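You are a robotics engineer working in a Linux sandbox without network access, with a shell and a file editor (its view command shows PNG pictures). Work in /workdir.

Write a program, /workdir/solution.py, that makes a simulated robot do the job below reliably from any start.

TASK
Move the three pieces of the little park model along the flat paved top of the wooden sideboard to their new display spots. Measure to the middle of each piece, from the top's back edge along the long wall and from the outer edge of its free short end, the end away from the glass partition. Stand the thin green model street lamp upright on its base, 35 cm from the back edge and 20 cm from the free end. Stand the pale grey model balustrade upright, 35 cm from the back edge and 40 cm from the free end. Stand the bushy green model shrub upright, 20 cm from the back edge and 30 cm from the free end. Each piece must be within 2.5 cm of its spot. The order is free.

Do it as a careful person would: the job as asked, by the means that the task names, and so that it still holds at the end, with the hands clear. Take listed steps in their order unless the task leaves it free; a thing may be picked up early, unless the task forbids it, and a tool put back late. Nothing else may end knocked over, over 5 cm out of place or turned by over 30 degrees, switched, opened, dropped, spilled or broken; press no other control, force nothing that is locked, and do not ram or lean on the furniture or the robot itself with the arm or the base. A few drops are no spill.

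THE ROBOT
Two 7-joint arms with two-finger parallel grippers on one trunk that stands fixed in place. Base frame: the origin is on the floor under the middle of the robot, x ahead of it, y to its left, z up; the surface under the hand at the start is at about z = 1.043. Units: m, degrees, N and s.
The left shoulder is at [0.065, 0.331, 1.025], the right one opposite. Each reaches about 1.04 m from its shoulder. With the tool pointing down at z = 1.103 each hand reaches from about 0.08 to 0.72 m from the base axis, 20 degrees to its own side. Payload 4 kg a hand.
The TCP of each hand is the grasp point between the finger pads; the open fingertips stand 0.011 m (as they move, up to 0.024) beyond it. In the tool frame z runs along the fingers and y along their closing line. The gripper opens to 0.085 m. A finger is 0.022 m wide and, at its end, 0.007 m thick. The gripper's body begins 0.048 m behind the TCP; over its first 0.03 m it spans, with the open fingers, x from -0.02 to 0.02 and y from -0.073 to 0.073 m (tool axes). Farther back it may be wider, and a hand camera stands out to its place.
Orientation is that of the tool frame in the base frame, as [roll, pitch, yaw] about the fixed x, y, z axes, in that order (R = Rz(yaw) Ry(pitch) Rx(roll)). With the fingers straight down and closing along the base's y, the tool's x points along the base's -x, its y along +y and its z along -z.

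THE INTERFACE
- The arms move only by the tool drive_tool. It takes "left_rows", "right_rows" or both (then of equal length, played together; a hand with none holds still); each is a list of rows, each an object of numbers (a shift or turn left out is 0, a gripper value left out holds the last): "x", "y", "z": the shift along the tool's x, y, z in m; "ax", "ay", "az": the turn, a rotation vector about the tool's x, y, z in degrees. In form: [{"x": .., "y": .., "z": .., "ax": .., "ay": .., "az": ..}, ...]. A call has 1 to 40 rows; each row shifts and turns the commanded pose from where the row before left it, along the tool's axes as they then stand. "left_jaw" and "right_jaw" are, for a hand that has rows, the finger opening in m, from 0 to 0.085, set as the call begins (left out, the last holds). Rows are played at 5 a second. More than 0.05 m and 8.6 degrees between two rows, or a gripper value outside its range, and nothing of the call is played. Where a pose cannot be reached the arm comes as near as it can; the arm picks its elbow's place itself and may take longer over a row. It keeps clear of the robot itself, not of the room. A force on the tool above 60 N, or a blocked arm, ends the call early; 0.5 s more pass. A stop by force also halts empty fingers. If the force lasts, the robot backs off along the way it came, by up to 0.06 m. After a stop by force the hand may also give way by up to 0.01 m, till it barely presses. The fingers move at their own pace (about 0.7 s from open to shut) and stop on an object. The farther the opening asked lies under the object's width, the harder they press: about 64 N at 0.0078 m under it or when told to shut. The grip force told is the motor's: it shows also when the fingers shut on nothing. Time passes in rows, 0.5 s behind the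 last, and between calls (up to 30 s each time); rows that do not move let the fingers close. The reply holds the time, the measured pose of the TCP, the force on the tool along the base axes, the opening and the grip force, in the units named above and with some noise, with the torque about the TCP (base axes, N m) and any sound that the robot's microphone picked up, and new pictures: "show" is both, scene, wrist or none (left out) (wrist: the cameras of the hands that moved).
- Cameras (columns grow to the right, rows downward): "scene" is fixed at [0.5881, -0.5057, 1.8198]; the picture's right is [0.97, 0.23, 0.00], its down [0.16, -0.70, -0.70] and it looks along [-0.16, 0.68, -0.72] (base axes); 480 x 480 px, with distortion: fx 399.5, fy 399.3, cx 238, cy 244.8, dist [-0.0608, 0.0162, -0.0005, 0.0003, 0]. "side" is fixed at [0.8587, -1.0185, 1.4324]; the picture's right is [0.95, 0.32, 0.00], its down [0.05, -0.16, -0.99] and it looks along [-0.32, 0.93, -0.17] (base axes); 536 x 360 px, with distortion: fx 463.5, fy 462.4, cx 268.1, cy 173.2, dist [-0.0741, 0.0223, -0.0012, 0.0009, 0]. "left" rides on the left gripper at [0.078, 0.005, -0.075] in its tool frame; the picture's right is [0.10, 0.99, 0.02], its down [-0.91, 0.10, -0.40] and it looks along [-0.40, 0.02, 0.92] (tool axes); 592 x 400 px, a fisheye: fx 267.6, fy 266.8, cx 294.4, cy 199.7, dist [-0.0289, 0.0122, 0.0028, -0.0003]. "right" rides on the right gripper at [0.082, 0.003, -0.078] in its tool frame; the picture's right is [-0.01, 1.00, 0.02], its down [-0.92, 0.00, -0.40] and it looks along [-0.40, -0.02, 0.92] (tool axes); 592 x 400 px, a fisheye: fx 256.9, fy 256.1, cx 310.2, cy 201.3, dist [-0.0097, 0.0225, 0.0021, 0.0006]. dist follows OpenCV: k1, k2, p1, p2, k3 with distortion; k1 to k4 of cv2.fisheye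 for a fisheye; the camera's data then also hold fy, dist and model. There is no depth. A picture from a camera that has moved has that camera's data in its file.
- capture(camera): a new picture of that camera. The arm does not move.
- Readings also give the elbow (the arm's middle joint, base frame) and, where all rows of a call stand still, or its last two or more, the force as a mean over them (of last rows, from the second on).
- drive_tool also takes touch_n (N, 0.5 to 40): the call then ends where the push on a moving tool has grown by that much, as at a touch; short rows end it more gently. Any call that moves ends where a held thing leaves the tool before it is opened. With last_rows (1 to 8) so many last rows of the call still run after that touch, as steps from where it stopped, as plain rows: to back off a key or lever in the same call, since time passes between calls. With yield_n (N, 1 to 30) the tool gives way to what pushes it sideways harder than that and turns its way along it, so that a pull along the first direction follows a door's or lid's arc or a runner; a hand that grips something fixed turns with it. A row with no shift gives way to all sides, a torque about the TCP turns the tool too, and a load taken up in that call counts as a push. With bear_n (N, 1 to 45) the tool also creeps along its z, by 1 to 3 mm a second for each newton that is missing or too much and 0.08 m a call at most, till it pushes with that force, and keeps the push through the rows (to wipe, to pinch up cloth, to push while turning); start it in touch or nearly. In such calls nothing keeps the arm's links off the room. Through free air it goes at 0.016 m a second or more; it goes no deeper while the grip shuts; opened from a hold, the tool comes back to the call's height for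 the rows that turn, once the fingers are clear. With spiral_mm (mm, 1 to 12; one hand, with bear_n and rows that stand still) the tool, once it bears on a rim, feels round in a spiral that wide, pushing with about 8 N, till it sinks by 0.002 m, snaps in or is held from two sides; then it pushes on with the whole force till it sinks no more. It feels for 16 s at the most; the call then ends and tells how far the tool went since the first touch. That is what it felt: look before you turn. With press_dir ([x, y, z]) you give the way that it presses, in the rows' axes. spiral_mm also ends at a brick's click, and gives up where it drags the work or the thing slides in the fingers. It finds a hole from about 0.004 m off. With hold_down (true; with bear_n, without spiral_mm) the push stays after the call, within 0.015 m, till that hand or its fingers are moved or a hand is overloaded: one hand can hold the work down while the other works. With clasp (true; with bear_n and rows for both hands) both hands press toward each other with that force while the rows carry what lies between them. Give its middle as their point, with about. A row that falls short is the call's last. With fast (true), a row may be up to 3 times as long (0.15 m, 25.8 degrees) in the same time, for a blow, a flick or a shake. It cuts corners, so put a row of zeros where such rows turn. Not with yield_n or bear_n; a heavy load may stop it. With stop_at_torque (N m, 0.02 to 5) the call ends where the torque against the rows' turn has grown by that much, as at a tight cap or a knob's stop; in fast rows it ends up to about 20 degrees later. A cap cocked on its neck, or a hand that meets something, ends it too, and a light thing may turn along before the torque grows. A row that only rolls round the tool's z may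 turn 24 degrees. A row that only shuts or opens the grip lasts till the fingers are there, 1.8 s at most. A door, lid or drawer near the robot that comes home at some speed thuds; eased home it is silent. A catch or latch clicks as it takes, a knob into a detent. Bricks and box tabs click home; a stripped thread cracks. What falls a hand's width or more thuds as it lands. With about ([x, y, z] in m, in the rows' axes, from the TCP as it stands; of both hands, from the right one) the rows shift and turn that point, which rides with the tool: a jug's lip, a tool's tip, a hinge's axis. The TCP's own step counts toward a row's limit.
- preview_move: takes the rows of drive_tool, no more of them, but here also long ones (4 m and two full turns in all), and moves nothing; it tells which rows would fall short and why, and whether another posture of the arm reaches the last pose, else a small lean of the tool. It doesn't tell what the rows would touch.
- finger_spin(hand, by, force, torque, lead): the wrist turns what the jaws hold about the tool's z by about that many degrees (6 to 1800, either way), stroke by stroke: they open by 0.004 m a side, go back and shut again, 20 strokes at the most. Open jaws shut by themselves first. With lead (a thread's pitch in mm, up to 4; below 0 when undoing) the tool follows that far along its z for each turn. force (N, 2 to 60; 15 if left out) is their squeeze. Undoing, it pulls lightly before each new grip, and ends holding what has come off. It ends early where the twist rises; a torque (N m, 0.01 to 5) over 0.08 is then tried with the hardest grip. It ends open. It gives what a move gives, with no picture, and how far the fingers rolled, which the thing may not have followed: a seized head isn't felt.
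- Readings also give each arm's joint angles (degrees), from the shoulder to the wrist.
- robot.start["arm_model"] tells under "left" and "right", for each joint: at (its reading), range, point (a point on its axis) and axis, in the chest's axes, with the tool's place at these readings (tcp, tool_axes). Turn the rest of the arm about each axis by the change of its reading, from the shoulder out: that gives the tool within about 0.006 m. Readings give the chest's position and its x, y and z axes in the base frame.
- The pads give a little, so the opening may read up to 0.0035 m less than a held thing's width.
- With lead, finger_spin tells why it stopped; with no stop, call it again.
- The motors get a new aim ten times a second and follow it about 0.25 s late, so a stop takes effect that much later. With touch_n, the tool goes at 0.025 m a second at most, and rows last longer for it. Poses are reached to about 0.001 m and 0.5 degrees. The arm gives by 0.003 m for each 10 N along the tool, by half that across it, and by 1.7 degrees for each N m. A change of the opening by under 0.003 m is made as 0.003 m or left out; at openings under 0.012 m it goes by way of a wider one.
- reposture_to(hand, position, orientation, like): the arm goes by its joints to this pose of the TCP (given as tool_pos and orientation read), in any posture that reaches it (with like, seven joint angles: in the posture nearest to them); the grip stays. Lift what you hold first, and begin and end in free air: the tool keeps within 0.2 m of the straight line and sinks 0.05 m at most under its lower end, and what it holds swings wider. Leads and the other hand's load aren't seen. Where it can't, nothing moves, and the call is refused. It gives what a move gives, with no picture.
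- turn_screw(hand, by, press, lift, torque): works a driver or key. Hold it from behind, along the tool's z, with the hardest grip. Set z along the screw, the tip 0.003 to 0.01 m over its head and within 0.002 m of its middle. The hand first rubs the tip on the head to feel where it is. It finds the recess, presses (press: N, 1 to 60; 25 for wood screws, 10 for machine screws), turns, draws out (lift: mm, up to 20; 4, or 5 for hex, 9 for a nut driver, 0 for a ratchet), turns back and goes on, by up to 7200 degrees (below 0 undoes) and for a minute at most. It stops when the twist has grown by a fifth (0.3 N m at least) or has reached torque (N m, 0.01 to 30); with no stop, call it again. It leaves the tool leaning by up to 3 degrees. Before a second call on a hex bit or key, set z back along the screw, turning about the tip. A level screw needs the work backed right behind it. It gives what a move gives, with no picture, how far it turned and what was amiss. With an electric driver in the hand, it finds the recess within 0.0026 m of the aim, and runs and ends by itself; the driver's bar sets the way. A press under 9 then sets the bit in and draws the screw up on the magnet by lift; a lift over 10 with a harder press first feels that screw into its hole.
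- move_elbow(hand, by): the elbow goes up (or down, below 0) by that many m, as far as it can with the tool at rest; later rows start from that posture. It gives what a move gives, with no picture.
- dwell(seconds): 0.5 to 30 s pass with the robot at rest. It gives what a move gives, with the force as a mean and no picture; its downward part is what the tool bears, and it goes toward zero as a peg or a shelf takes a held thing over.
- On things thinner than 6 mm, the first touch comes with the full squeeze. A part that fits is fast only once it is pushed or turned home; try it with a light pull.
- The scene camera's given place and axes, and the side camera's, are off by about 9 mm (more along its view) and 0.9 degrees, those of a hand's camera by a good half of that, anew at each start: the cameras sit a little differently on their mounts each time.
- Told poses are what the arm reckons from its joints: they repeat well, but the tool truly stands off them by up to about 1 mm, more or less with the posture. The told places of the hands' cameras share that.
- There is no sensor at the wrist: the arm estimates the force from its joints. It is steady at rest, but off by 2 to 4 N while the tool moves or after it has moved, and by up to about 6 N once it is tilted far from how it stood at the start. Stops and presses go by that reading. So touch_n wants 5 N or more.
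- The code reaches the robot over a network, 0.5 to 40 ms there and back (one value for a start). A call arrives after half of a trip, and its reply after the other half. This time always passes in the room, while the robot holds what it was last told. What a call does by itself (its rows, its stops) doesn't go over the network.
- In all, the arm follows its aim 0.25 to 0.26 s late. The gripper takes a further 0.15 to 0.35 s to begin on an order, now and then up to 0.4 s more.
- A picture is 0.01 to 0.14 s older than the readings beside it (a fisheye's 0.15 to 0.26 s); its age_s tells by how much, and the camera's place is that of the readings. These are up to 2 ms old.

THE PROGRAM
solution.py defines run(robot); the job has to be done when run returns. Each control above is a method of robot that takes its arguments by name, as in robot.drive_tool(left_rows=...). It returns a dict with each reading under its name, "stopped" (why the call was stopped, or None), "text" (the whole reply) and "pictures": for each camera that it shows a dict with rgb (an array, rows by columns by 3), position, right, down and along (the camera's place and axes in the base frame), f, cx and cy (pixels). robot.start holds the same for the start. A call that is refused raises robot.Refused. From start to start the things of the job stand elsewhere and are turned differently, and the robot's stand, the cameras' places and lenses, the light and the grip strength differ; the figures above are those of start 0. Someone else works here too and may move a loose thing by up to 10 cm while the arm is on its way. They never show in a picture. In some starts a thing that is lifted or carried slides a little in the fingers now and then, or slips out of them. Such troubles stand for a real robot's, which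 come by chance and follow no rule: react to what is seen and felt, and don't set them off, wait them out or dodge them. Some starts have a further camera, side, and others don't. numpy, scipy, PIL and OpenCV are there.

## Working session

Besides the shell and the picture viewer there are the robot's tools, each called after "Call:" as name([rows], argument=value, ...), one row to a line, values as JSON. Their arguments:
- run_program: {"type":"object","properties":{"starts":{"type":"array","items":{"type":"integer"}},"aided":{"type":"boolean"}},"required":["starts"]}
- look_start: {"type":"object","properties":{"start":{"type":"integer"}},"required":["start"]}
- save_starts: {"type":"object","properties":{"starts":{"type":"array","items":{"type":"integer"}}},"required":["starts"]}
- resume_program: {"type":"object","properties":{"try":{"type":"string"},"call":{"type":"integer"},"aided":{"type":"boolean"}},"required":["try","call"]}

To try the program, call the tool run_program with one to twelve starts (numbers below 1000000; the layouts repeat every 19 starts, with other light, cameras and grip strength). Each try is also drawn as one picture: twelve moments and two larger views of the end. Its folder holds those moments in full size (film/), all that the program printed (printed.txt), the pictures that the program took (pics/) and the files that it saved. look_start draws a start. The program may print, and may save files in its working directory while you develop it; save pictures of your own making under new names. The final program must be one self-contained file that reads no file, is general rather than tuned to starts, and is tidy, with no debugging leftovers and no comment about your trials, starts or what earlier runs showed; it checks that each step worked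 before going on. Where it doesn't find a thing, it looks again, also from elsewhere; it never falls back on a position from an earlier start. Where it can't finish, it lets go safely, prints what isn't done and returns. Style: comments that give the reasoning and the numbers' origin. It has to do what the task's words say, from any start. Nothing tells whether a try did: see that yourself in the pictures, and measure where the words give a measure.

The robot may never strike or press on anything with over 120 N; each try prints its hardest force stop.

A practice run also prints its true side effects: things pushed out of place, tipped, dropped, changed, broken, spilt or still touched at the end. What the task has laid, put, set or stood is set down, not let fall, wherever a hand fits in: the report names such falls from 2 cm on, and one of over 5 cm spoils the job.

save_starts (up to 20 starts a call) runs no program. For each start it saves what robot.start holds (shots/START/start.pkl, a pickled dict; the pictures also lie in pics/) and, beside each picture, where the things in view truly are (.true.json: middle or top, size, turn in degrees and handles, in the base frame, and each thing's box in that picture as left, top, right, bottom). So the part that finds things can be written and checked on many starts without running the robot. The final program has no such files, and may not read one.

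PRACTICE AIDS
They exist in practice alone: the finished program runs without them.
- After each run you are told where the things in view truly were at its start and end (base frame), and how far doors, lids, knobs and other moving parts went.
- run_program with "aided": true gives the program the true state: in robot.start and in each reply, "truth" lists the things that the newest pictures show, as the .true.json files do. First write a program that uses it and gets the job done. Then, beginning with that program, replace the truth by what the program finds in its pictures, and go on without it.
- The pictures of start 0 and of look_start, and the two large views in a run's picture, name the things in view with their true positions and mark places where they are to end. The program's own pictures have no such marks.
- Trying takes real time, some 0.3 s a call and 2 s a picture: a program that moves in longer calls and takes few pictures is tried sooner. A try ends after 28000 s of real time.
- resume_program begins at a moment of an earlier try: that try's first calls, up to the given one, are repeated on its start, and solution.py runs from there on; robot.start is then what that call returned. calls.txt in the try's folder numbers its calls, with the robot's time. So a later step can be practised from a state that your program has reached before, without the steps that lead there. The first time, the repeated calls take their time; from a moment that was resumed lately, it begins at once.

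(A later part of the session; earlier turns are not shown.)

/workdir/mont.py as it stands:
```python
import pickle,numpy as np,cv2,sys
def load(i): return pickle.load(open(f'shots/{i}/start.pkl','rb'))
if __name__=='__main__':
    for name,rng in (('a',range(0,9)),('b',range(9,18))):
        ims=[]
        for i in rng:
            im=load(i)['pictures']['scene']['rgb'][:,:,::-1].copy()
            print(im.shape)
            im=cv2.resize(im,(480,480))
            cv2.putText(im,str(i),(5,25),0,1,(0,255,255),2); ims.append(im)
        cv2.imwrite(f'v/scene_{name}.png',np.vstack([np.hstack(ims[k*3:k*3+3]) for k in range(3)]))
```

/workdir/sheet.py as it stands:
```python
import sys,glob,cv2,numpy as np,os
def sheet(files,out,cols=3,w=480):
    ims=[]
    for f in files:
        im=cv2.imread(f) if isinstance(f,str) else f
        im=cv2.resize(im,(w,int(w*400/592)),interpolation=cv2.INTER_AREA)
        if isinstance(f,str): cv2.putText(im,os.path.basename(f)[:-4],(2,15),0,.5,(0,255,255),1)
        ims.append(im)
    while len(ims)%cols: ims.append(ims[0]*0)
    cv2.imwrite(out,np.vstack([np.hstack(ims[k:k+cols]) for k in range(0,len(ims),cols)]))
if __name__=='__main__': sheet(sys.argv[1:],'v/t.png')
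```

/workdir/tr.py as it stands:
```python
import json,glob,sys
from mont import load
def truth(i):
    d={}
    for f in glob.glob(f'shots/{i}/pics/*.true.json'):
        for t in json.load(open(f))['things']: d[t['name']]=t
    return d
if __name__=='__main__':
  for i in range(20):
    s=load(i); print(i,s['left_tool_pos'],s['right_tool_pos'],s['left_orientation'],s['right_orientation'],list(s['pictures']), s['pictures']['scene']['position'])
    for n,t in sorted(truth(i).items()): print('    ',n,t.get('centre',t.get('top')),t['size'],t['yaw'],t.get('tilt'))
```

```bash
cd /workdir; cat > dev/a_geom.py <<'E'
"""Move the lamp, balustrade and shrub of the park model to their display spots.

1. Both hand cameras survey the sideboard. Matching its paving between the
   pictures corrects the cameras' mounts and gives the top's height; the outline
   of the paving gives the edges from which the spots are measured.
2. Each piece is located by fitting a simple solid model to its colours.
3. A search over grasps and routes picks the move that keeps best clear of the
   walls and the other pieces. The piece is seen again just before the grasp,
   carried low, set down by touch and measured once more where it stands.

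Lengths are in metres, angles in degrees, places in the robot's base frame.
"""
import itertools
from collections import namedtuple

import cv2
import numpy as np
from scipy.optimize import least_squares
from scipy.spatial.transform import Rotation

# The task's spots: distance from the back edge, distance from the free end.
SPOTS = {"lamp": (0.35, 0.20), "balustrade": (0.35, 0.40), "shrub": (0.20, 0.30)}
TOLERANCE = 0.025

HANDS = ("left", "right")
UP = np.array([0.0, 0.0, 1.0])


class Trouble(Exception):
    """A step did not work; the message says what was seen or felt."""


# ---------------------------------------------------------------- geometry

def turn(axis, degrees):
    """Rotation matrix about a unit axis."""
    return cv2.Rodrigues(np.asarray(axis, float) * np.radians(degrees))[0]


def unit(vector):
    return vector / np.linalg.norm(vector, axis=-1, keepdims=True)


def bearing(vector):
    return np.degrees(np.arctan2(vector[1], vector[0]))


def wrap(degrees):
    return (degrees + 180) % 360 - 180


class Pose(namedtuple("Pose", "p R")):
    """A frame: its origin p, and its axes as the columns of R."""

    def carry(self, points):
        """Points of this frame, expressed in the parent frame."""
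        return np.asarray(points) @ self.R.T + self.p

    def local(self, points):
        """Points of the parent frame, expressed in this frame."""
        return (np.asarray(points) - self.p) @ self.R

    def times(self, other):
        return Pose(self.carry(other.p), self.R @ other.R)

    def inverse(self):
        return Pose(-self.p @ self.R, self.R.T)

    def shifted(self, by):
        return Pose(self.p + by, self.R)

    def backed(self, distance):
        """The tool drawn back along its fingers."""
        return self.shifted(-distance * self.R[:, 2])

    def turn_to(self, other):
        """Rotation vector, in degrees and own axes, that leads to the other pose."""
        return np.degrees(Rotation.from_matrix(self.R.T @ other.R).as_rotvec())

    def steps_to(self, other, step, angle):
        """Evenly spaced poses on the straight way to the other, which is the last."""
        spin = self.turn_to(other)
        count = max(np.linalg.norm(other.p - self.p) / step, np.linalg.norm(spin) / angle, 1)
        shares = np.linspace(0, 1, int(np.ceil(count)) + 1)[1:]
        return [Pose(self.p + s * (other.p - self.p), self.R @ turn(spin, s)) for s in shares]


def attitude(heading, tilt):
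    """Tool axes with the jaws closing level and the fingers swung from straight
    down toward the heading by the tilt. The camera is then on the upper side."""
    return turn(UP, heading) @ turn([0, 1, 0], -tilt) @ np.diag([1.0, -1.0, -1.0])


def chain(start, end, radius, count):
    """Balls (x, y, z, radius) in a row, to stand for a rod."""
    return np.column_stack([np.linspace(start, end, count), np.full(count, radius)])


def placed(pose, balls):
    return np.column_stack([pose.carry(balls[:, :3]), balls[:, 3]])


# ---------------------------------------------------------------- the robot's shape

OPEN = 0.085


def fingertip(opening):
    """How far the fingertips stand beyond the TCP: they swing on an arc from
    0.011 when open to 0.024 when shut."""
    return 0.024 - 0.013 * (opening / OPEN) ** 2


def hand_balls(opening):
    """The hand as balls in the tool frame: the fingers from the gripper's data,
    the parts behind them as measured in the fixed cameras' pictures."""
    half, tip = opening / 2, fingertip(opening)
    balls = []
    for side in (-1, 1):
        balls += [(x, side * (half + 0.004), tip - back, 0.006)
                  for x in (-0.006, 0.006) for back in (0.005, 0.015)]
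        balls += [(0, side * (half + 0.008), tip - 0.028, 0.012),
                  (0, side * (half + 0.014), tip - 0.047, 0.016),
                  (0, side * (half / 2 + 0.031), -0.062, 0.021),  # outer finger link
                  (0, side * (half / 2 + 0.010), -0.062, 0.017),  # inner finger link
                  (0, side * 0.047, -0.090, 0.022),               # knuckle
                  (-0.042, side * 0.012, -0.107, 0.026),          # box opposite the camera
                  (0.072, side * 0.022, -0.135, 0.036)]           # housing behind the camera
    balls += [(0, 0, -0.090, 0.038), (0.088, 0, -0.087, 0.029)]   # palm, camera
    return np.vstack([balls, chain([0, 0, -0.125], [0, 0, -0.31], 0.048, 6)])


def link_balls(shoulder, elbow, wrist):
    return np.vstack([chain(shoulder, elbow, 0.055, 9), chain(elbow, wrist, 0.055, 8)])


def tool_pose(reading, hand):
    axes = Rotation.from_euler("xyz", reading[hand + "_orientation"], degrees=True).as_matrix()
    return Pose(np.array(reading[hand + "_tool_pos"], float), axes)


class Arm:
    """An arm's link lengths, from the arm model that the robot reports."""

    def __init__(self, start, hand):
        model = start["arm_model"][hand]
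        chest = Pose(np.array(start["chest position"]), np.array(start["chest axes"]).T)
        shoulder, elbow, wrist = chest.carry([model["point"][k] for k in (1, 3, 5)])
        self.hand, self.shoulder = hand, shoulder
        self.upper = np.linalg.norm(elbow - shoulder)
        self.fore = np.linalg.norm(wrist - elbow)
        self.tool = np.linalg.norm(chest.carry(model["tcp"]) - wrist)

    def balls(self, reading):
        """Arm and hand as they stand at a reading."""
        pose = tool_pose(reading, self.hand)
        links = link_balls(self.shoulder, reading[self.hand + "_elbow"], pose.backed(self.tool).p)
        return np.vstack([placed(pose, hand_balls(reading[self.hand + "_grip_width"])), links])
E
cat > dev/b_vision.py <<'E'


# ---------------------------------------------------------------- pictures

class View:
    """One picture with its lens, its camera's place and the robot's parts in it."""

    def __init__(self, camera, picture, robot_balls, mount=np.zeros(6)):
        self.camera, self.picture, self.robot_balls = camera, picture, robot_balls
        self.rgb = np.ascontiguousarray(picture["rgb"])
        axes = np.column_stack([picture[k] for k in ("right", "down", "along")])
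        self.told = Pose(np.array(picture["position"], float), Rotation.from_matrix(axes).as_matrix())
        self.focal = np.array([picture["f"], picture.get("fy", picture["f"])])
        self.centre = np.array([picture["cx"], picture["cy"]])
        self.dist = np.array(picture.get("dist", np.zeros(5)), float)
        self.fisheye = picture.get("model") == "fisheye"
        self.remount(mount)

    def pose_with(self, mount):
        """The camera's frame after a correction: a shift and a rotation vector."""
        return self.told.times(Pose(mount[:3], turn(mount[3:], 1)))

    def remount(self, mount):
        """Apply a correction, and mark the pixels that show the room, not the robot."""
        self.pose = self.pose_with(mount)
        rows, cols = self.rgb.shape[:2]
        coarse = np.stack(np.meshgrid(np.arange(1.5, cols, 4), np.arange(1.5, rows, 4)), -1)
        rays = self.rays(coarse)
        centres = self.pose.local(self.robot_balls[:, :3])
        ranges = np.linalg.norm(centres, axis=1)
        radii = self.robot_balls[:, 3] * 1.15 + 0.002  # the balls fit the parts only roughly
        apart = ranges > radii + 0.04                  # leaves out the camera's own housing
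        cones = np.sqrt(1 - (radii[apart] / ranges[apart]) ** 2)
        free = (rays @ unit(centres[apart]).T < cones).all(-1)
        if self.fisheye:  # its picture is black outside a circle as wide as the frame
            free &= np.linalg.norm(coarse - self.centre, axis=-1) < cols / 2 - 12
        self.free = cv2.resize(free.astype(np.float32), (cols, rows)) > 0.75
        self.sight = cv2.resize((rays @ self.pose.R.T).astype(np.float32), (cols, rows))

    def rays(self, pixels):
        """Unit lines of sight through the pixels, in the camera's axes."""
        flat = ((pixels - self.centre) / self.focal).reshape(-1, 1, 2)
        undistort = cv2.fisheye.undistortPoints if self.fisheye else cv2.undistortPoints
        ideal = undistort(flat, np.eye(3), self.dist).reshape(pixels.shape)
        return unit(np.concatenate([ideal, np.ones_like(ideal[..., :1])], -1))

    def project(self, points):
        x, y, z = np.moveaxis(self.pose.local(points), -1, 0)
        k = self.dist
        if self.fisheye:
            off_axis = np.hypot(x, y) + 1e-9
            angle = np.minimum(np.arctan2(off_axis, z), 1.6)
            a2 = angle ** 2
            gain = angle * (1 + a2 * (k[0] + a2 * (k[1] + a2 * (k[2] + a2 * k[3])))) / off_axis
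            u, v = x * gain, y * gain
        else:
            x, y = x / np.maximum(z, 0.01), y / np.maximum(z, 0.01)
            r2 = np.minimum(x * x + y * y, 2)  # the polynomial only holds within the frame
            gain = 1 + r2 * (k[0] + r2 * (k[1] + r2 * k[4]))
            u = x * gain + 2 * k[2] * x * y + k[3] * (r2 + 2 * x * x)
            v = y * gain + 2 * k[3] * x * y + k[2] * (r2 + 2 * y * y)
        return np.stack([u, v], -1) * self.focal + self.centre

    def sample(self, points, *layers):
        """Values of picture-sized layers at a 2-D grid of points; 0 outside the frame."""
        pixels = self.project(points).astype(np.float32)
        return [cv2.remap(layer.astype(np.float32), pixels, None, cv2.INTER_LINEAR) for layer in layers]


def on_level(origin, sight, height):
    """Where lines of sight meet a level plane (far away for those that rise)."""
    return origin + sight * (height - origin[2]) / np.minimum(sight[..., 2:], -1e-3)


def level_grid(xs, ys, height):
    return np.stack(np.broadcast_arrays(xs[:, None], ys[None, :], height), -1)


# ---------------------------------------------------------------- calibration

ROUGH_HEIGHT = 1.043  # from the robot's description; only the first guess of the fit
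CELL = 0.002          # plan-view resolution: several cells to a paving stone
PLAN_X = np.arange(0.15, 1.15, CELL)  # all that the arms can reach, and a margin
PLAN_Y = np.arange(-0.65, 0.95, CELL)


def paving_matches(views, height, reach):
    """Patches of the level plane that two pictures share, as rays in each camera.
    They are sought within `reach` cells of where the cameras' places put them."""
    grid = level_grid(PLAN_X, PLAN_Y, height)
    half = 14  # a patch spans a dozen stones: enough to tell it from its neighbours
    wide = half + reach
    plans = []
    for view in views:
        grey, free = view.sample(grid, np.log(view.rgb.mean(-1) + 8), view.free)
        detail = cv2.GaussianBlur(grey, (0, 0), 1) - cv2.GaussianBlur(grey, (0, 0), 8)
        whole = cv2.erode((free > 0.99).astype(np.uint8), np.ones((2 * half + 5,) * 2, np.uint8))
        plans.append((view, detail, whole))
    matches = []
    for (one, detail1, whole1), (two, detail2, whole2) in itertools.combinations(plans, 2):
        pairs = []
        for i, j in itertools.product(range(wide, len(PLAN_X) - wide, 25), range(wide, len(PLAN_Y) - wide, 25)):
            if not (whole1[i, j] and whole2[i, j]):
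                continue
            fit = cv2.matchTemplate(detail2[i - wide:i + wide + 1, j - wide:j + wide + 1],
                                    detail1[i - half:i + half + 1, j - half:j + half + 1], cv2.TM_CCOEFF_NORMED)
            a, b = np.unravel_index(fit.argmax(), fit.shape)
            if fit[a, b] < 0.75 or min(a, b) == 0 or max(a, b) == 2 * reach:
                continue
            before, after = fit[[a - 1, a], [b, b - 1]], fit[[a + 1, a], [b, b + 1]]
            between = (after - before) / (2 * (2 * fit[a, b] - before - after) + 1e-6)  # parabola's peak
            shift = (np.array([a, b]) - reach + between) * CELL
            pairs.append((grid[i, j], grid[i, j] + np.append(shift, 0)))
        if len(pairs) >= 5:
            here, there = np.swapaxes(pairs, 0, 1)
            matches.append((one, one.rays(one.project(here)), two, two.rays(two.project(there))))
    return matches


def calibrate(views):
    """Fit the cameras' mount errors and the top's height so that all pictures agree
    on the paving. Returns the mounts, the height and the points that agree."""
    cameras = sorted({view.camera for view in views})
    # The stated mount errors keep what the pictures leave open near zero.
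    spread = np.concatenate([np.repeat((0.005, 0.5) if c in HANDS else (0.009, 0.9), 3) for c in cameras] + [[0.02]])

    def unpack(scaled):
        values = scaled * spread
        return dict(zip(cameras, values[:-1].reshape(-1, 6))), ROUGH_HEIGHT + values[-1]

    def landings(scaled, matches):
        mounts, height = unpack(scaled)
        poses = {view: view.pose_with(mounts[view.camera]) for view in views}
        return [np.vstack([on_level(poses[m[k]].p, m[k + 1] @ poses[m[k]].R.T, height) for m in matches])
                for k in (0, 2)]

    def misfit(scaled, matches, noise):
        here, there = landings(scaled, matches)
        return np.concatenate([(here - there)[:, :2].ravel() / noise, scaled])

    scaled, height = np.zeros(len(spread)), ROUGH_HEIGHT
    for reach, noise in ((22, 0.004), (4, 0.0015)):  # the raw errors add up to some 4 cm
        matches = paving_matches(views, height, reach)
        if not matches:
            raise Trouble("no paving is seen in two pictures")
        scaled = least_squares(misfit, scaled, args=(matches, noise), loss="soft_l1").x
        mounts, height = unpack(scaled)
        for view in views:
            view.remount(mounts[view.camera])
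    here, there = landings(scaled, matches)
    agree = np.linalg.norm(here - there, axis=1) < 0.003
    if agree.sum() < 100 or agree.mean() < 0.6:
        raise Trouble("the pictures do not agree on the paving")
    return mounts, height, here[agree]
E
cat > lib.py <<'E'
import glob,os
_src=''.join(open(f).read() for f in sorted(glob.glob('/workdir/dev/[a-h]_*.py')))
open('/workdir/dev/built.py','w').write(_src)
exec(compile(_src,'/workdir/dev/built.py','exec'))
import pickle,time
from mont import load
from tr import truth
def survey(i):
    s=load(i); arms=[Arm(s,h) for h in HANDS]
    L=pickle.load(open(f'runs/005_start{i}/views.pkl','rb'))
    return [View(e['cam'],e['pic'],np.vstack([a.balls(e['state']) for a in arms])) for e in L[:9]]
IDS=[0,1,2,3,4,5,6,7,8,9,11,13]
def topframe(T):
    t=T['sideboard top']; return Pose(np.array(t['top']),turn(UP,t['yaw']+90))
E
cat > t2.py <<'E'
from lib import *
from sheet import sheet
cal={}
for i in IDS:
    V=survey(i); t=time.time(); m,h,pts=calibrate(V); cal[i]=(m,h,pts)
    print(i,round(time.time()-t,1),round(h,4),truth(i)['sideboard top']['top'][2],len(pts),*[np.round(m[c]*[1e3,1e3,1e3,1,1,1],1).tolist() for c in ('left','scene')])
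pickle.dump(cal,open('cal.pkl','wb'))
ims=[]
for v in (V[1],V[7],V[8]):
    im=v.rgb[:,:,::-1].copy(); im[~v.free]=im[~v.free]*.7+np.array([70,0,70]); ims.append(im)
F=topframe(truth(i)); F.p[2]=h
for v in (V[1],V[5],V[8]):
    ims.append(v.sample(F.carry(level_grid(np.arange(.3,.1,-.0005),np.arange(-.04,-.336,-.0005),0)),v.rgb)[0][:,:,::-1].astype('u1'))
sheet(ims,'v/t.png')
E
python3 t2.py
```

```text
0 2.9 1.0431 1.043 2665 [4.3, -0.5, 0.4, -0.0, 0.3, -0.3] [9.8, 1.5, 11.2, 0.7, 0.4, -0.0]
1 2.7 1.045 1.044 3349 [-0.4, -4.4, -2.7, 0.0, -0.4, -0.1] [6.5, -2.0, -4.8, 0.5, 0.1, 0.2]
2 2.6 1.0451 1.045 2926 [-5.9, -4.4, 5.0, -0.1, 0.5, 0.2] [0.3, -3.5, 11.8, 0.2, 0.4, -1.0]
3 2.7 1.0347 1.034 3906 [-3.9, 3.6, -9.8, -0.4, -0.3, 0.1] [9.4, 15.5, 11.2, 0.5, -0.2, 0.2]
4 2.5 1.0373 1.038 2694 [2.7, -1.2, -5.4, 0.2, -0.4, 0.3] [-7.4, 8.2, -16.3, 0.2, 0.3, 1.0]
5 2.7 1.0371 1.036 2795 [1.1, 1.4, -5.5, -0.8, -0.1, 0.2] [-7.9, -3.9, -12.2, -0.1, 1.2, 0.6]
6 2.4 1.0334 1.034 3238 [-3.1, -0.0, -3.4, -0.0, 0.3, -0.1] [-6.6, -12.5, -3.6, 0.0, 0.3, 0.3]
7 2.3 1.0449 1.044 3257 [-2.9, 2.0, 1.6, -0.1, 0.2, 0.3] [-5.1, 4.1, -14.1, 0.0, 0.1, -0.4]
8 2.3 1.0381 1.036 3264 [1.9, 2.8, -9.0, -0.0, -0.3, 0.1] [0.1, 4.6, 1.1, 0.3, -0.3, 0.2]
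9 2.6 1.0435 1.044 3624 [4.1, 2.6, -4.9, -0.2, -0.0, 0.4] [1.2, 6.7, -9.2, -0.4, 0.2, -0.2]
11 2.7 1.0397 1.04 3453 [2.2, 1.9, -4.0, -0.1, -0.3, -0.8] [5.5, 11.1, 4.9, -0.2, -0.9, -0.5]
13 2.7 1.053 1.052 3330 [1.4, 1.1, -4.0, -0.0, 0.3, 0.6] [7.3, 1.5, 1.4, -0.7, 0.0, -0.1]
```

View /workdir/v/t.png

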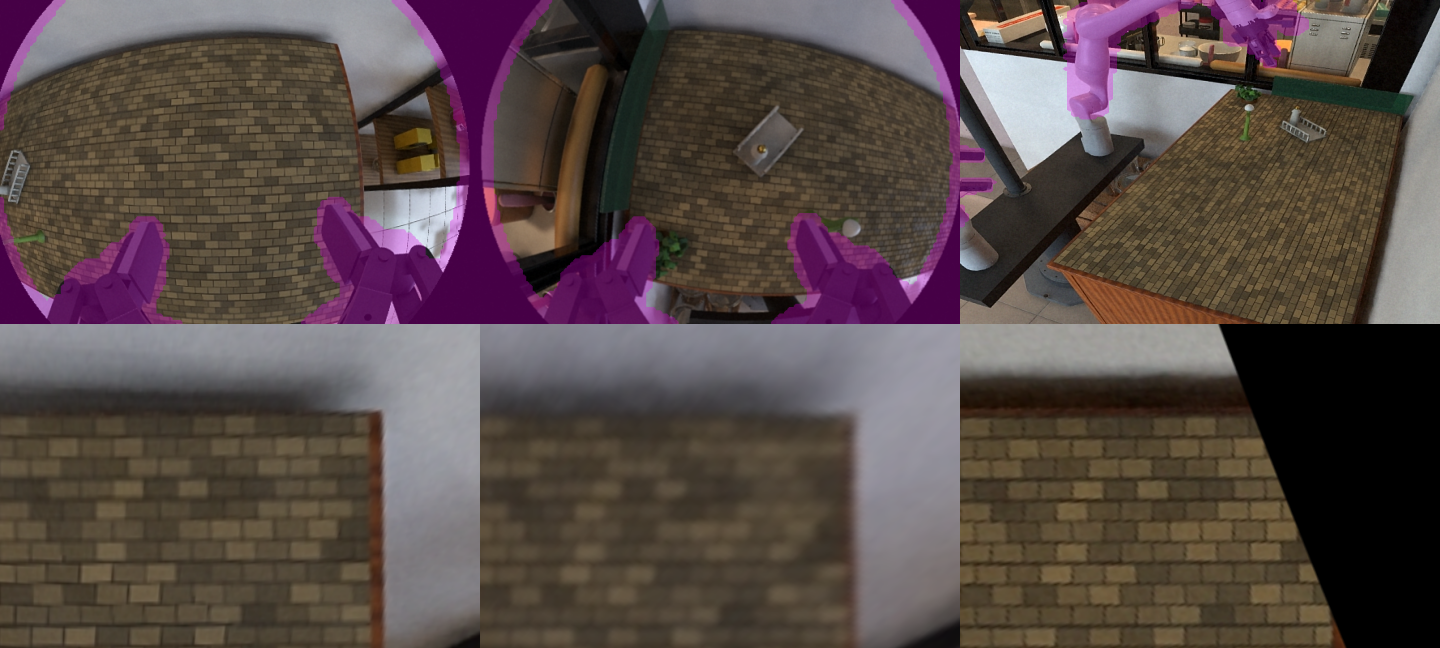

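```bash
cd /workdir; cat >> lib.py <<'E'
def calviews(i):
    m,h,pts=pickle.load(open('cal.pkl','rb'))[i]; V=survey(i)
    s=load(i); balls=np.vstack([Arm(s,k).balls(s) for k in HANDS])
    V+=[View(c,s['pictures'][c],balls) for c in ('left','right')]
    for v in V: v.remount(m[v.camera])
    return V,h,pts
NM={'lamp':'model street lamp','balustrade':'model balustrade','shrub':'model shrub'}
def trueframe(t,h): return Pose(np.array(t['centre'][:2]+[h]),turn(UP,t['yaw']))
E
cat > t3.py <<'E'
from lib import *
rows={'lamp':[],'balustrade':[],'rail':[],'end':[]}
def grid(im,step,off=0):
    im=(255*(np.clip(im[:,:,::-1],0,255)/255.)**.75).astype('u1').copy()
    im[::step,::3]=(0,255,255); im[::3,off::step]=(0,255,255); return im
for i in IDS:
    V,h,_=calviews(i); T=truth(i)
    for n in ('lamp','balustrade','rail'):
        t=T[NM.get(n,NM['balustrade'])]; F=trueframe(t,h)
        def q(v):
            c=F.local(v.pose.p); d=np.linalg.norm(c)
            return abs(c[1])/d/d*v.sample(F.carry(np.array([[[0,0,.01],[0,0,.08],[-.04,0,.08],[0,0,.14]]])),v.free)[0].min()
        v=max(V,key=q); y=np.sign(F.local(v.pose.p)[1])*(t['size'][1]/2-.002) if n=='rail' else 0
        x,z=np.meshgrid(np.arange(280)*.0005-.07,(.18 if n=='lamp' else .12 if n!='rail' else .06)-np.arange(380 if n=='lamp' else 240 if n!='rail' else 130)*.0005)
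        im=grid(v.sample(F.carry(np.stack([x,0*x+y,z],-1)),v.rgb)[0],40,20)
        cv2.putText(im,f"{i} {t['size']}",(2,12),0,.45,(255,255,255)); rows[n].append((q(v),im))
    if i in(0,9):
        F=topframe(T); F.p[2]=h
        for v in (V[6],):
            x,z=np.meshgrid(np.arange(700)*.001-.35,.2-np.arange(220)*.001)
            rows['end'].append(grid(v.sample(F.carry(np.stack([x,0*x+.675,z],-1)),v.rgb)[0],50))
out=[np.hstack([r[1] for r in sorted(rows[n],key=lambda r:-r[0])[:5]]) for n in ('lamp','balustrade','rail')]+[np.hstack(rows['end'])]
cv2.imwrite('v/t.png',np.vstack(out))
E
python3 t3.py
```

```text
(no output)
```

View /workdir/v/t.png

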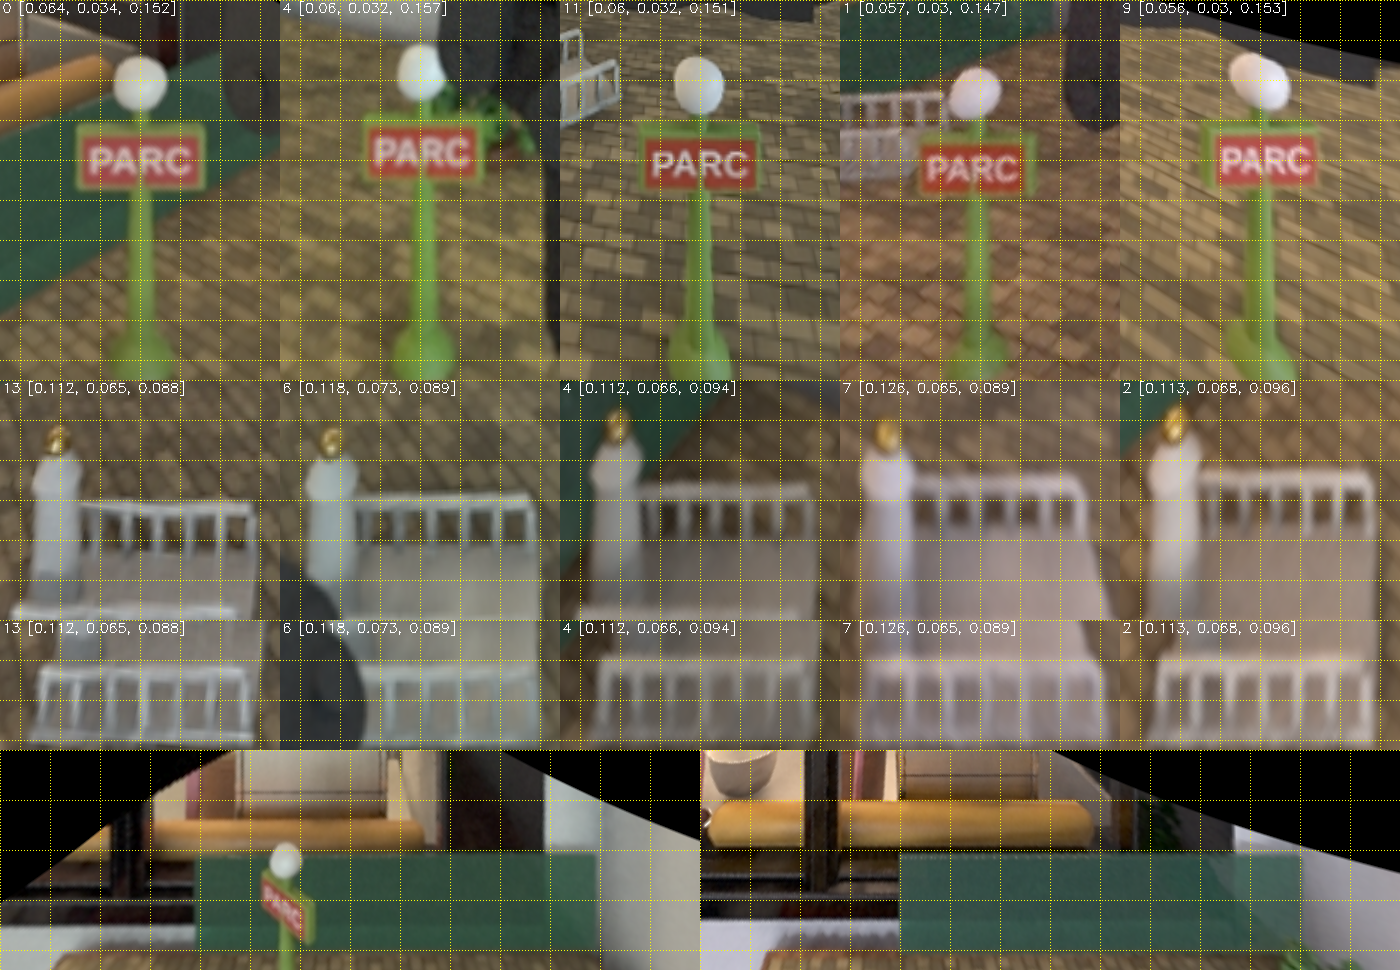

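```bash
cd /workdir; cat > t4.py <<'E'
from lib import *
rng=np.random.default_rng(0); D={}
def U(a,b,n=150): return rng.uniform(a,b,(n,3))
for i in IDS:
    V,h,pts=calviews(i); T=truth(i); F=topframe(T); F.p[2]=h
    for v in V:
        lg=np.log(cv2.GaussianBlur(v.rgb.astype('f4'),(0,0),.7)+8)
        s,fr=v.sample(pts[None],lg,v.free); ref=np.median(s[fr>.9],0); lg-=ref
        f=np.dstack([lg[...,0]-lg[...,1],lg[...,2]-lg[...,1],lg[...,1]])
        S={'pav':F.carry(U([-.27,-.26,0],[.24,.15,0])),'pavfar':F.carry(U([-.27,.5,0],[.24,.65,0])),'glass':F.carry(U([-.14,.675,.01],[.22,.675,.09])),'wall':F.carry(U([.265,-.2,.01],[.265,.6,.09])),'wood':F.carry(U([-.2,-.273,0],[.2,-.272,0]))}
        for k,n,a,b in (('pole','lamp',[0,0,.05],[0,0,.3]),('globe','lamp',[-.1,-.1,.88],[.1,.1,.94]),('plate','balustrade',[-.3,-.3,.05],[.45,.3,.05]),('tower','balustrade',[-.37,0,.3],[-.37,0,.7]),('leaf','shrub',[-.25,-.25,.5],[.25,.25,.8]),('knob','balustrade',[-.37,0,1],[-.37,0,1.02]),('sign','lamp',[-.4,-.14,.58],[.4,-.14,.73])):
            t=T[NM[n]]; S[k]=trueframe(t,h).carry(U(a,b)*t['size'])
        for k,P in S.items():
            s,fr=v.sample(P[None],f,v.free); D.setdefault(k,[]).append(s[fr>.9])
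ims=[]
for k in D:
    x=np.vstack(D[k]); print(k,*[np.round(np.percentile(x[:,c],[5,25,50,75,95]),2) for c in range(3)])
    H=np.histogram2d(-x[:,1],x[:,0],115,[[-1.15,1.15]]*2)[0]; im=cv2.applyColorMap((255*(H/H.max())**.35).astype('u1'),cv2.COLORMAP_INFERNO); im=cv2.resize(im,(230,230))
    im[15::50,::3]=200; im[::3,15::50]=200; cv2.putText(im,k,(2,12),0,.5,(255,255,255)); ims.append(im)
out=[np.hstack(ims[:6]),np.hstack(ims[6:])]
# where do the walls lie: agreement of the views on candidate planes
for name,mk,rg in (('back',lambda a,z,d:np.stack([0*a+d,a+.3,z],-1),np.arange(.24,.31,.01)),('part',lambda a,z,d:np.stack([a-.1,0*a+d,z],-1),np.arange(.67,.76,.01))):
    if name=='back': continue
    V,h,pts=calviews(9); F=topframe(truth(9)); F.p[2]=h; row=[]
    for d in (.68,.70,.72,.74):
        a,z=np.meshgrid(np.arange(345)*.002-.3,.3-np.arange(170)*.002)
        g=[V[k].sample(F.carry(mk(a,z,d)),V[k].rgb)[0].mean(-1) for k in (4,6,8)]
        row.append((255*(np.dstack(g)/255)**.6).astype('u1'))
    out.append(np.hstack(row))
cv2.imwrite('v/t.png',np.vstack(out))
E
python3 t4.py
```

```text
pav [-0.05 -0.02 -0.01  0.    0.02] [-0.04 -0.01  0.01  0.03  0.08] [-0.18 -0.08  0.01  0.1   0.22]
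pavfar [-0.16 -0.    0.02  0.04  0.06] [-0.12 -0.05 -0.02  0.    0.22] [-0.33 -0.17 -0.07  0.06  0.32]
glass [-0.75 -0.65 -0.6  -0.53 -0.33] [0.01 0.07 0.11 0.15 0.22] [-0.47 -0.41 -0.36 -0.29 -0.08]
wall [-0.18 -0.16 -0.14 -0.13 -0.11] [0.24 0.27 0.29 0.32 0.37] [0.32 0.5  0.57 0.63 0.71]
wood [-0.09  0.05  0.18  0.26  0.36] [-0.22 -0.1  -0.02  0.11  0.25] [-0.47 -0.34 -0.23  0.    0.37]
pole [-0.48 -0.42 -0.39 -0.35 -0.24] [-0.67 -0.48 -0.4  -0.36 -0.26] [-0.01  0.22  0.34  0.42  0.53]
globe [-0.24 -0.2  -0.18 -0.13 -0.05] [0.17 0.26 0.31 0.35 0.4 ] [0.67 0.79 0.86 0.93 0.99]
plate [-0.16 -0.13 -0.09 -0.06 -0.02] [0.11 0.16 0.2  0.23 0.29] [0.1  0.28 0.37 0.47 0.58]
tower [-0.21 -0.19 -0.18 -0.16 -0.07] [0.15 0.25 0.28 0.31 0.35] [0.31 0.49 0.59 0.66 0.73]
leaf [-0.58 -0.52 -0.45 -0.35 -0.13] [-0.42 -0.3  -0.23 -0.15 -0.05] [-0.83 -0.51 -0.33 -0.14  0.11]
knob [-0.1  -0.02  0.01  0.07  0.14] [-0.72 -0.39 -0.23 -0.1  -0.01] [0.19 0.28 0.37 0.47 0.65]
sign [-0.26  0.01  0.18  0.28  0.47] [-0.34 -0.03  0.15  0.24  0.33] [-0.18  0.06  0.2   0.33  0.57]
```

View /workdir/v/t.png

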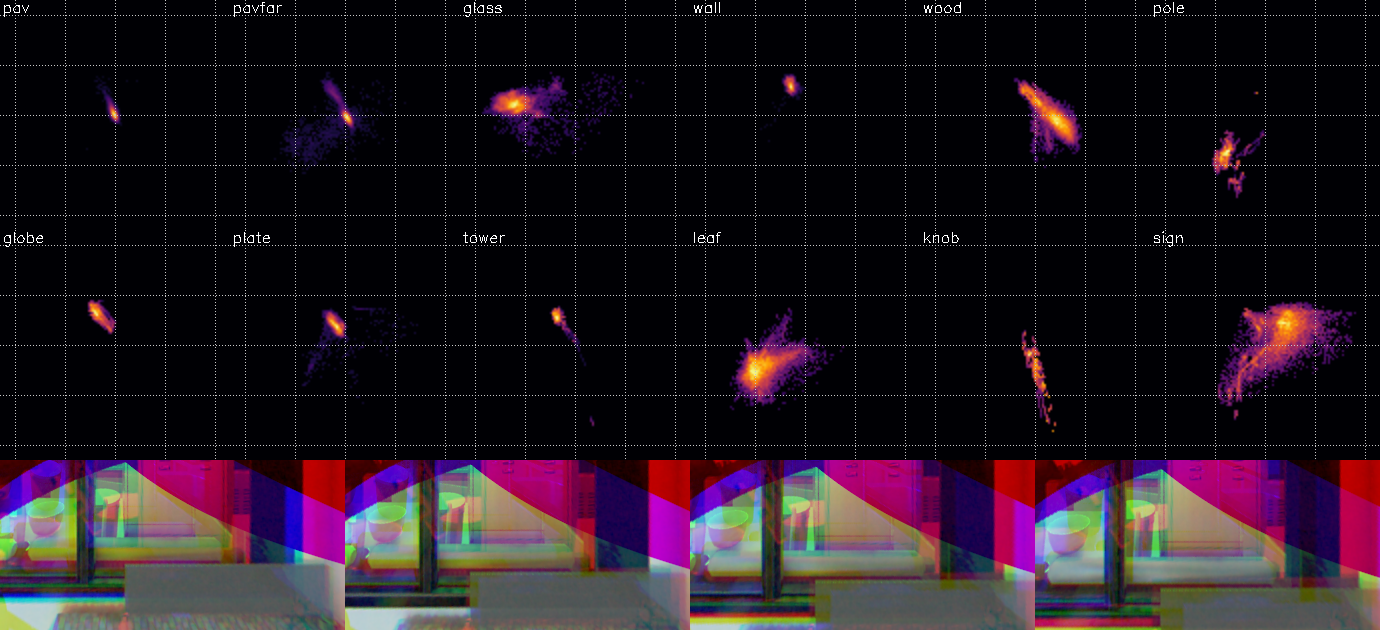

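```bash
cd /workdir; cat > dev/c_top.py <<'E'


# ---------------------------------------------------------------- colours and the top

def ramp(value, zero, one):
    return np.clip((value - zero) / (one - zero), 0, 1)


def relative_colours(view, paved_points):
    """Log ratios red/green and blue/green, and log brightness, all counted from the
    paving's own: that takes out each camera's colour cast and exposure."""
    logs = np.log(cv2.GaussianBlur(view.rgb.astype(np.float32), (0, 0), 0.7) + 8)
    samples, free = view.sample(paved_points[None], logs, view.free)
    if (free > 0.9).sum() < 20:
        return None
    red, green, blue = np.moveaxis(logs - np.median(samples[free > 0.9], axis=0), -1, 0)
    return red - green, blue - green, green


class Top:
    """The sideboard's top. Its frame lies at the paving's corner between the back
    edge and the free end, x toward the wall (the paving has x < 0), y toward the
    partition."""

    # Measured in plan views of the sideboard, outward from the paving's outline.
    BACK_RIM, END_RIM = 0.005, 0.011  # the wooden rim, whose outer edges the task means
    WALL, PARTITION = 0.010, 0.022
    UPSTAND, UPSTAND_HEIGHT, UPSTAND_LENGTH = 0.002, 0.100, 0.41  # green glass at the far end

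    def __init__(self, frame, depth, length):
        self.frame, self.depth, self.length, self.height = frame, depth, length, frame.p[2]

    def grid(self, cell, inset=0.0):
        return self.frame.carry(level_grid(np.arange(inset - self.depth, -inset, cell),
                                           np.arange(inset, self.length - inset, cell), 0.0))

    def spot(self, from_back, from_end):
        return self.frame.carry([self.BACK_RIM - from_back, from_end - self.END_RIM, 0])

    def measure(self, point):
        x, y, _ = self.frame.local(point)
        return self.BACK_RIM - x, y + self.END_RIM

    def inset(self, points):
        """How far inside the paving's outline the points lie."""
        x, y, _ = np.moveaxis(self.frame.local(points), -1, 0)
        return np.minimum(np.minimum(-x, x + self.depth), np.minimum(y, self.length - y))

    def wall_gap(self, balls):
        """Each ball's distance from the wall, the partition and the upstand."""
        x, y, z = np.moveaxis(self.frame.local(balls[..., :3]), -1, 0)
        outside = np.array([-self.UPSTAND_LENGTH - x, self.length + self.UPSTAND - y, z - self.UPSTAND_HEIGHT])
        upstand = np.linalg.norm(np.maximum(outside, 0), axis=0)
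        return np.minimum(np.minimum(self.WALL - x, self.length + self.PARTITION - y), upstand) - balls[..., 3]


def find_top(views, height, paved_points):
    """Fit a rectangle to the part of the plane that has the paving's colour."""
    grid = level_grid(PLAN_X, PLAN_Y, height)
    votes, weights = np.zeros(grid.shape[:2]), np.full(grid.shape[:2], 1e-6)
    for view in views:
        colours = relative_colours(view, paved_points)
        if colours is None:
            continue
        red, blue, light = colours
        paving = ramp(abs(red), 0.14, 0.08) * ramp(abs(blue), 0.20, 0.12) * ramp(light, -1.1, -0.8)
        paved, free = view.sample(grid, paving, view.free)
        weight = free / np.linalg.norm(grid - view.pose.p, axis=-1) ** 3  # pixels to a cell
        votes += weight * paved
        weights += weight
    mask = cv2.morphologyEx((votes > weights / 2).astype(np.uint8), cv2.MORPH_OPEN, np.ones((11, 11), np.uint8))
    contours = cv2.findContours(mask, cv2.RETR_EXTERNAL, cv2.CHAIN_APPROX_NONE)[0]
    if not contours:
        raise Trouble("the paved top is not found")
    cols, rows = max(contours, key=cv2.contourArea)[:, 0].T
    # Where the pictures end, the outline is no edge of the top.
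    seen = cv2.erode((weights > 0.1).astype(np.uint8), np.ones((9, 9), np.uint8))[rows, cols] > 0
    outline = grid[rows, cols][seen]
    if len(outline) < 100:
        raise Trouble("the top's edges are not in view")

    def offsets(fit):
        x, y, _ = (outline @ turn(UP, fit[0])).T
        return np.abs([x - fit[1], y - fit[2], x - fit[3], y - fit[4]])

    angle = (cv2.minAreaRect(outline[:, :2].astype(np.float32))[2] + 45) % 90 - 45  # the robot faces the wall
    bounds = np.percentile((outline @ turn(UP, angle))[:, :2], [5, 95], axis=0)
    fit = least_squares(lambda f: offsets(f).min(0), np.append(angle, bounds), loss="cauchy", f_scale=0.002).x
    angle, front, end, back, far = fit
    if ((offsets(fit) < 0.004).sum(1) * CELL).min() < 0.15:
        raise Trouble("an edge of the top is not clearly seen")
    axes = turn(UP, angle)
    return Top(Pose(axes @ [back, end, height], axes), back - front, far - end)
E
cat > t5.py <<'E'
from lib import *
tops={}
for i in IDS:
    V,h,pts=calviews(i); T=truth(i); F=topframe(T); t=time.time()
    top=find_top(V[:9],h,pts); tops[i]=(tuple(top.frame),top.depth,top.length)
    print(i,round(time.time()-t,1),np.round(F.local(top.frame.p),4),round(bearing(top.frame.R[:,0]),2),T['sideboard top']['yaw']+90,round(top.depth,3),round(top.length,3),[np.round(F.local(top.spot(*s))[:2],3).tolist() for s in SPOTS.values()])
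pickle.dump(tops,open('tops.pkl','wb'))
E
python3 t5.py
```

```text
0 0.3 [ 2.472e-01 -2.679e-01  1.000e-04] 6.45 6.0 0.52 0.939 [[-0.099, -0.082], [-0.101, 0.118], [0.05, 0.02]]
1 0.3 [ 0.2454 -0.2705  0.001 ] 1.83 2.0 0.521 0.94 [[-0.099, -0.081], [-0.099, 0.119], [0.051, 0.019]]
2 0.3 [ 2.450e-01 -2.661e-01  1.000e-04] 5.3 5.0 0.519 0.937 [[-0.101, -0.079], [-0.102, 0.121], [0.048, 0.022]]
3 0.3 [ 0.2475 -0.2672  0.0007] -5.62 -6.0 0.523 0.94 [[-0.099, -0.08], [-0.1, 0.12], [0.051, 0.021]]
4 0.3 [ 0.2425 -0.2707 -0.0007] 4.64 5.0 0.518 0.938 [[-0.101, -0.08], [-0.1, 0.12], [0.049, 0.019]]
5 0.3 [ 0.2424 -0.2728  0.0011] -0.71 0.0 0.521 0.938 [[-0.1, -0.08], [-0.098, 0.12], [0.051, 0.019]]
6 0.2 [ 0.2415 -0.271  -0.0006] 0.53 1.0 0.52 0.937 [[-0.102, -0.079], [-0.1, 0.121], [0.049, 0.02]]
7 0.3 [ 0.2414 -0.2699  0.0009] -1.37 -1.0 0.518 0.937 [[-0.102, -0.079], [-0.101, 0.121], [0.048, 0.02]]
8 0.2 [ 0.2429 -0.2689  0.0021] 3.06 3.0 0.518 0.938 [[-0.102, -0.08], [-0.102, 0.12], [0.048, 0.02]]
9 0.3 [ 0.244  -0.2694 -0.0005] -5.88 -6.0 0.518 0.939 [[-0.101, -0.081], [-0.102, 0.119], [0.048, 0.019]]
11 0.3 [ 0.2433 -0.2705 -0.0003] -3.32 -3.0 0.52 0.939 [[-0.101, -0.08], [-0.1, 0.12], [0.05, 0.02]]
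13 0.3 [ 0.2453 -0.2669  0.001 ] -3.77 -4.0 0.519 0.938 [[-0.1, -0.079], [-0.101, 0.121], [0.049, 0.021]]
```

Call:
look_start(start=9)

```text
t: 0.0
left_tool_pos: [0.3251, 0.1893, 1.2444]
left_orientation: [180.0, 0.0, 180.0]
left_ft_force: [0.0, 0.0, 0.0]
left_torque: [0.0, 0.0, 0.0]
left_grip_width: 0.0851
left_gripper_force: 0.0
left_joint angles: [28.5, 0.7, 0.8, 69.2, 0.0, 110.2, 152.3]
left_elbow: [0.0671, 0.332, 1.4459]
right_tool_pos: [0.357, -0.1205, 1.2445]
right_orientation: [180.0, 0.0, 179.9]
right_ft_force: [0.0, 0.0, 0.0]
right_torque: [0.0, 0.0, 0.0]
right_grip_width: 0.0851
right_gripper_force: 0.2
right_joint angles: [33.6, 9.7, -1.9, 58.9, 0.4, 111.3, 144.6]
right_elbow: [0.122, -0.2949, 1.4399]
chest position: [-0.0001, 0.0001, 1.0246]
chest axes: [[1.0, -0.0001, 0.0], [0.0001, 1.0, 0.0], [0.0, 0.0, 1.0]]
pictures: runs/006_start9/pics/000_scene.png, runs/006_start9/pics/000_right.png, runs/006_start9/pics/000_left.png, runs/006_start9/pics/000_side.png
```

View /workdir/runs/006_start9/pics/000_right.png

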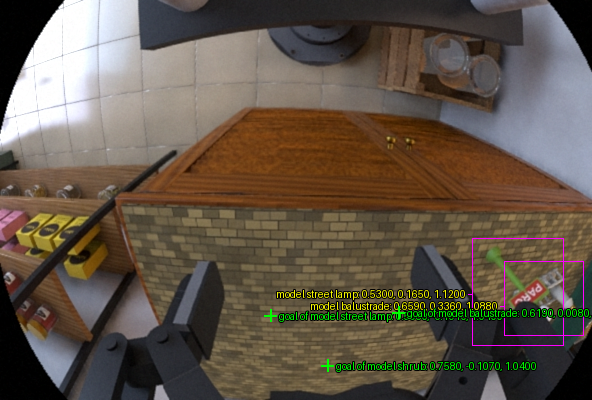

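```bash
cd /workdir; cat >> lib.py <<'E'
def gettop(i):
    f,d,l=pickle.load(open('tops.pkl','rb'))[i]; return Top(Pose(*f),d,l)
E
python3 -c "
from lib import *
print([gettop(9).spot(*s).round(3) for s in SPOTS.values()])"
```

```text
[array([ 0.597, -0.192,  1.043]), array([0.617, 0.007, 1.043]), array([ 0.756, -0.108,  1.043])]
```

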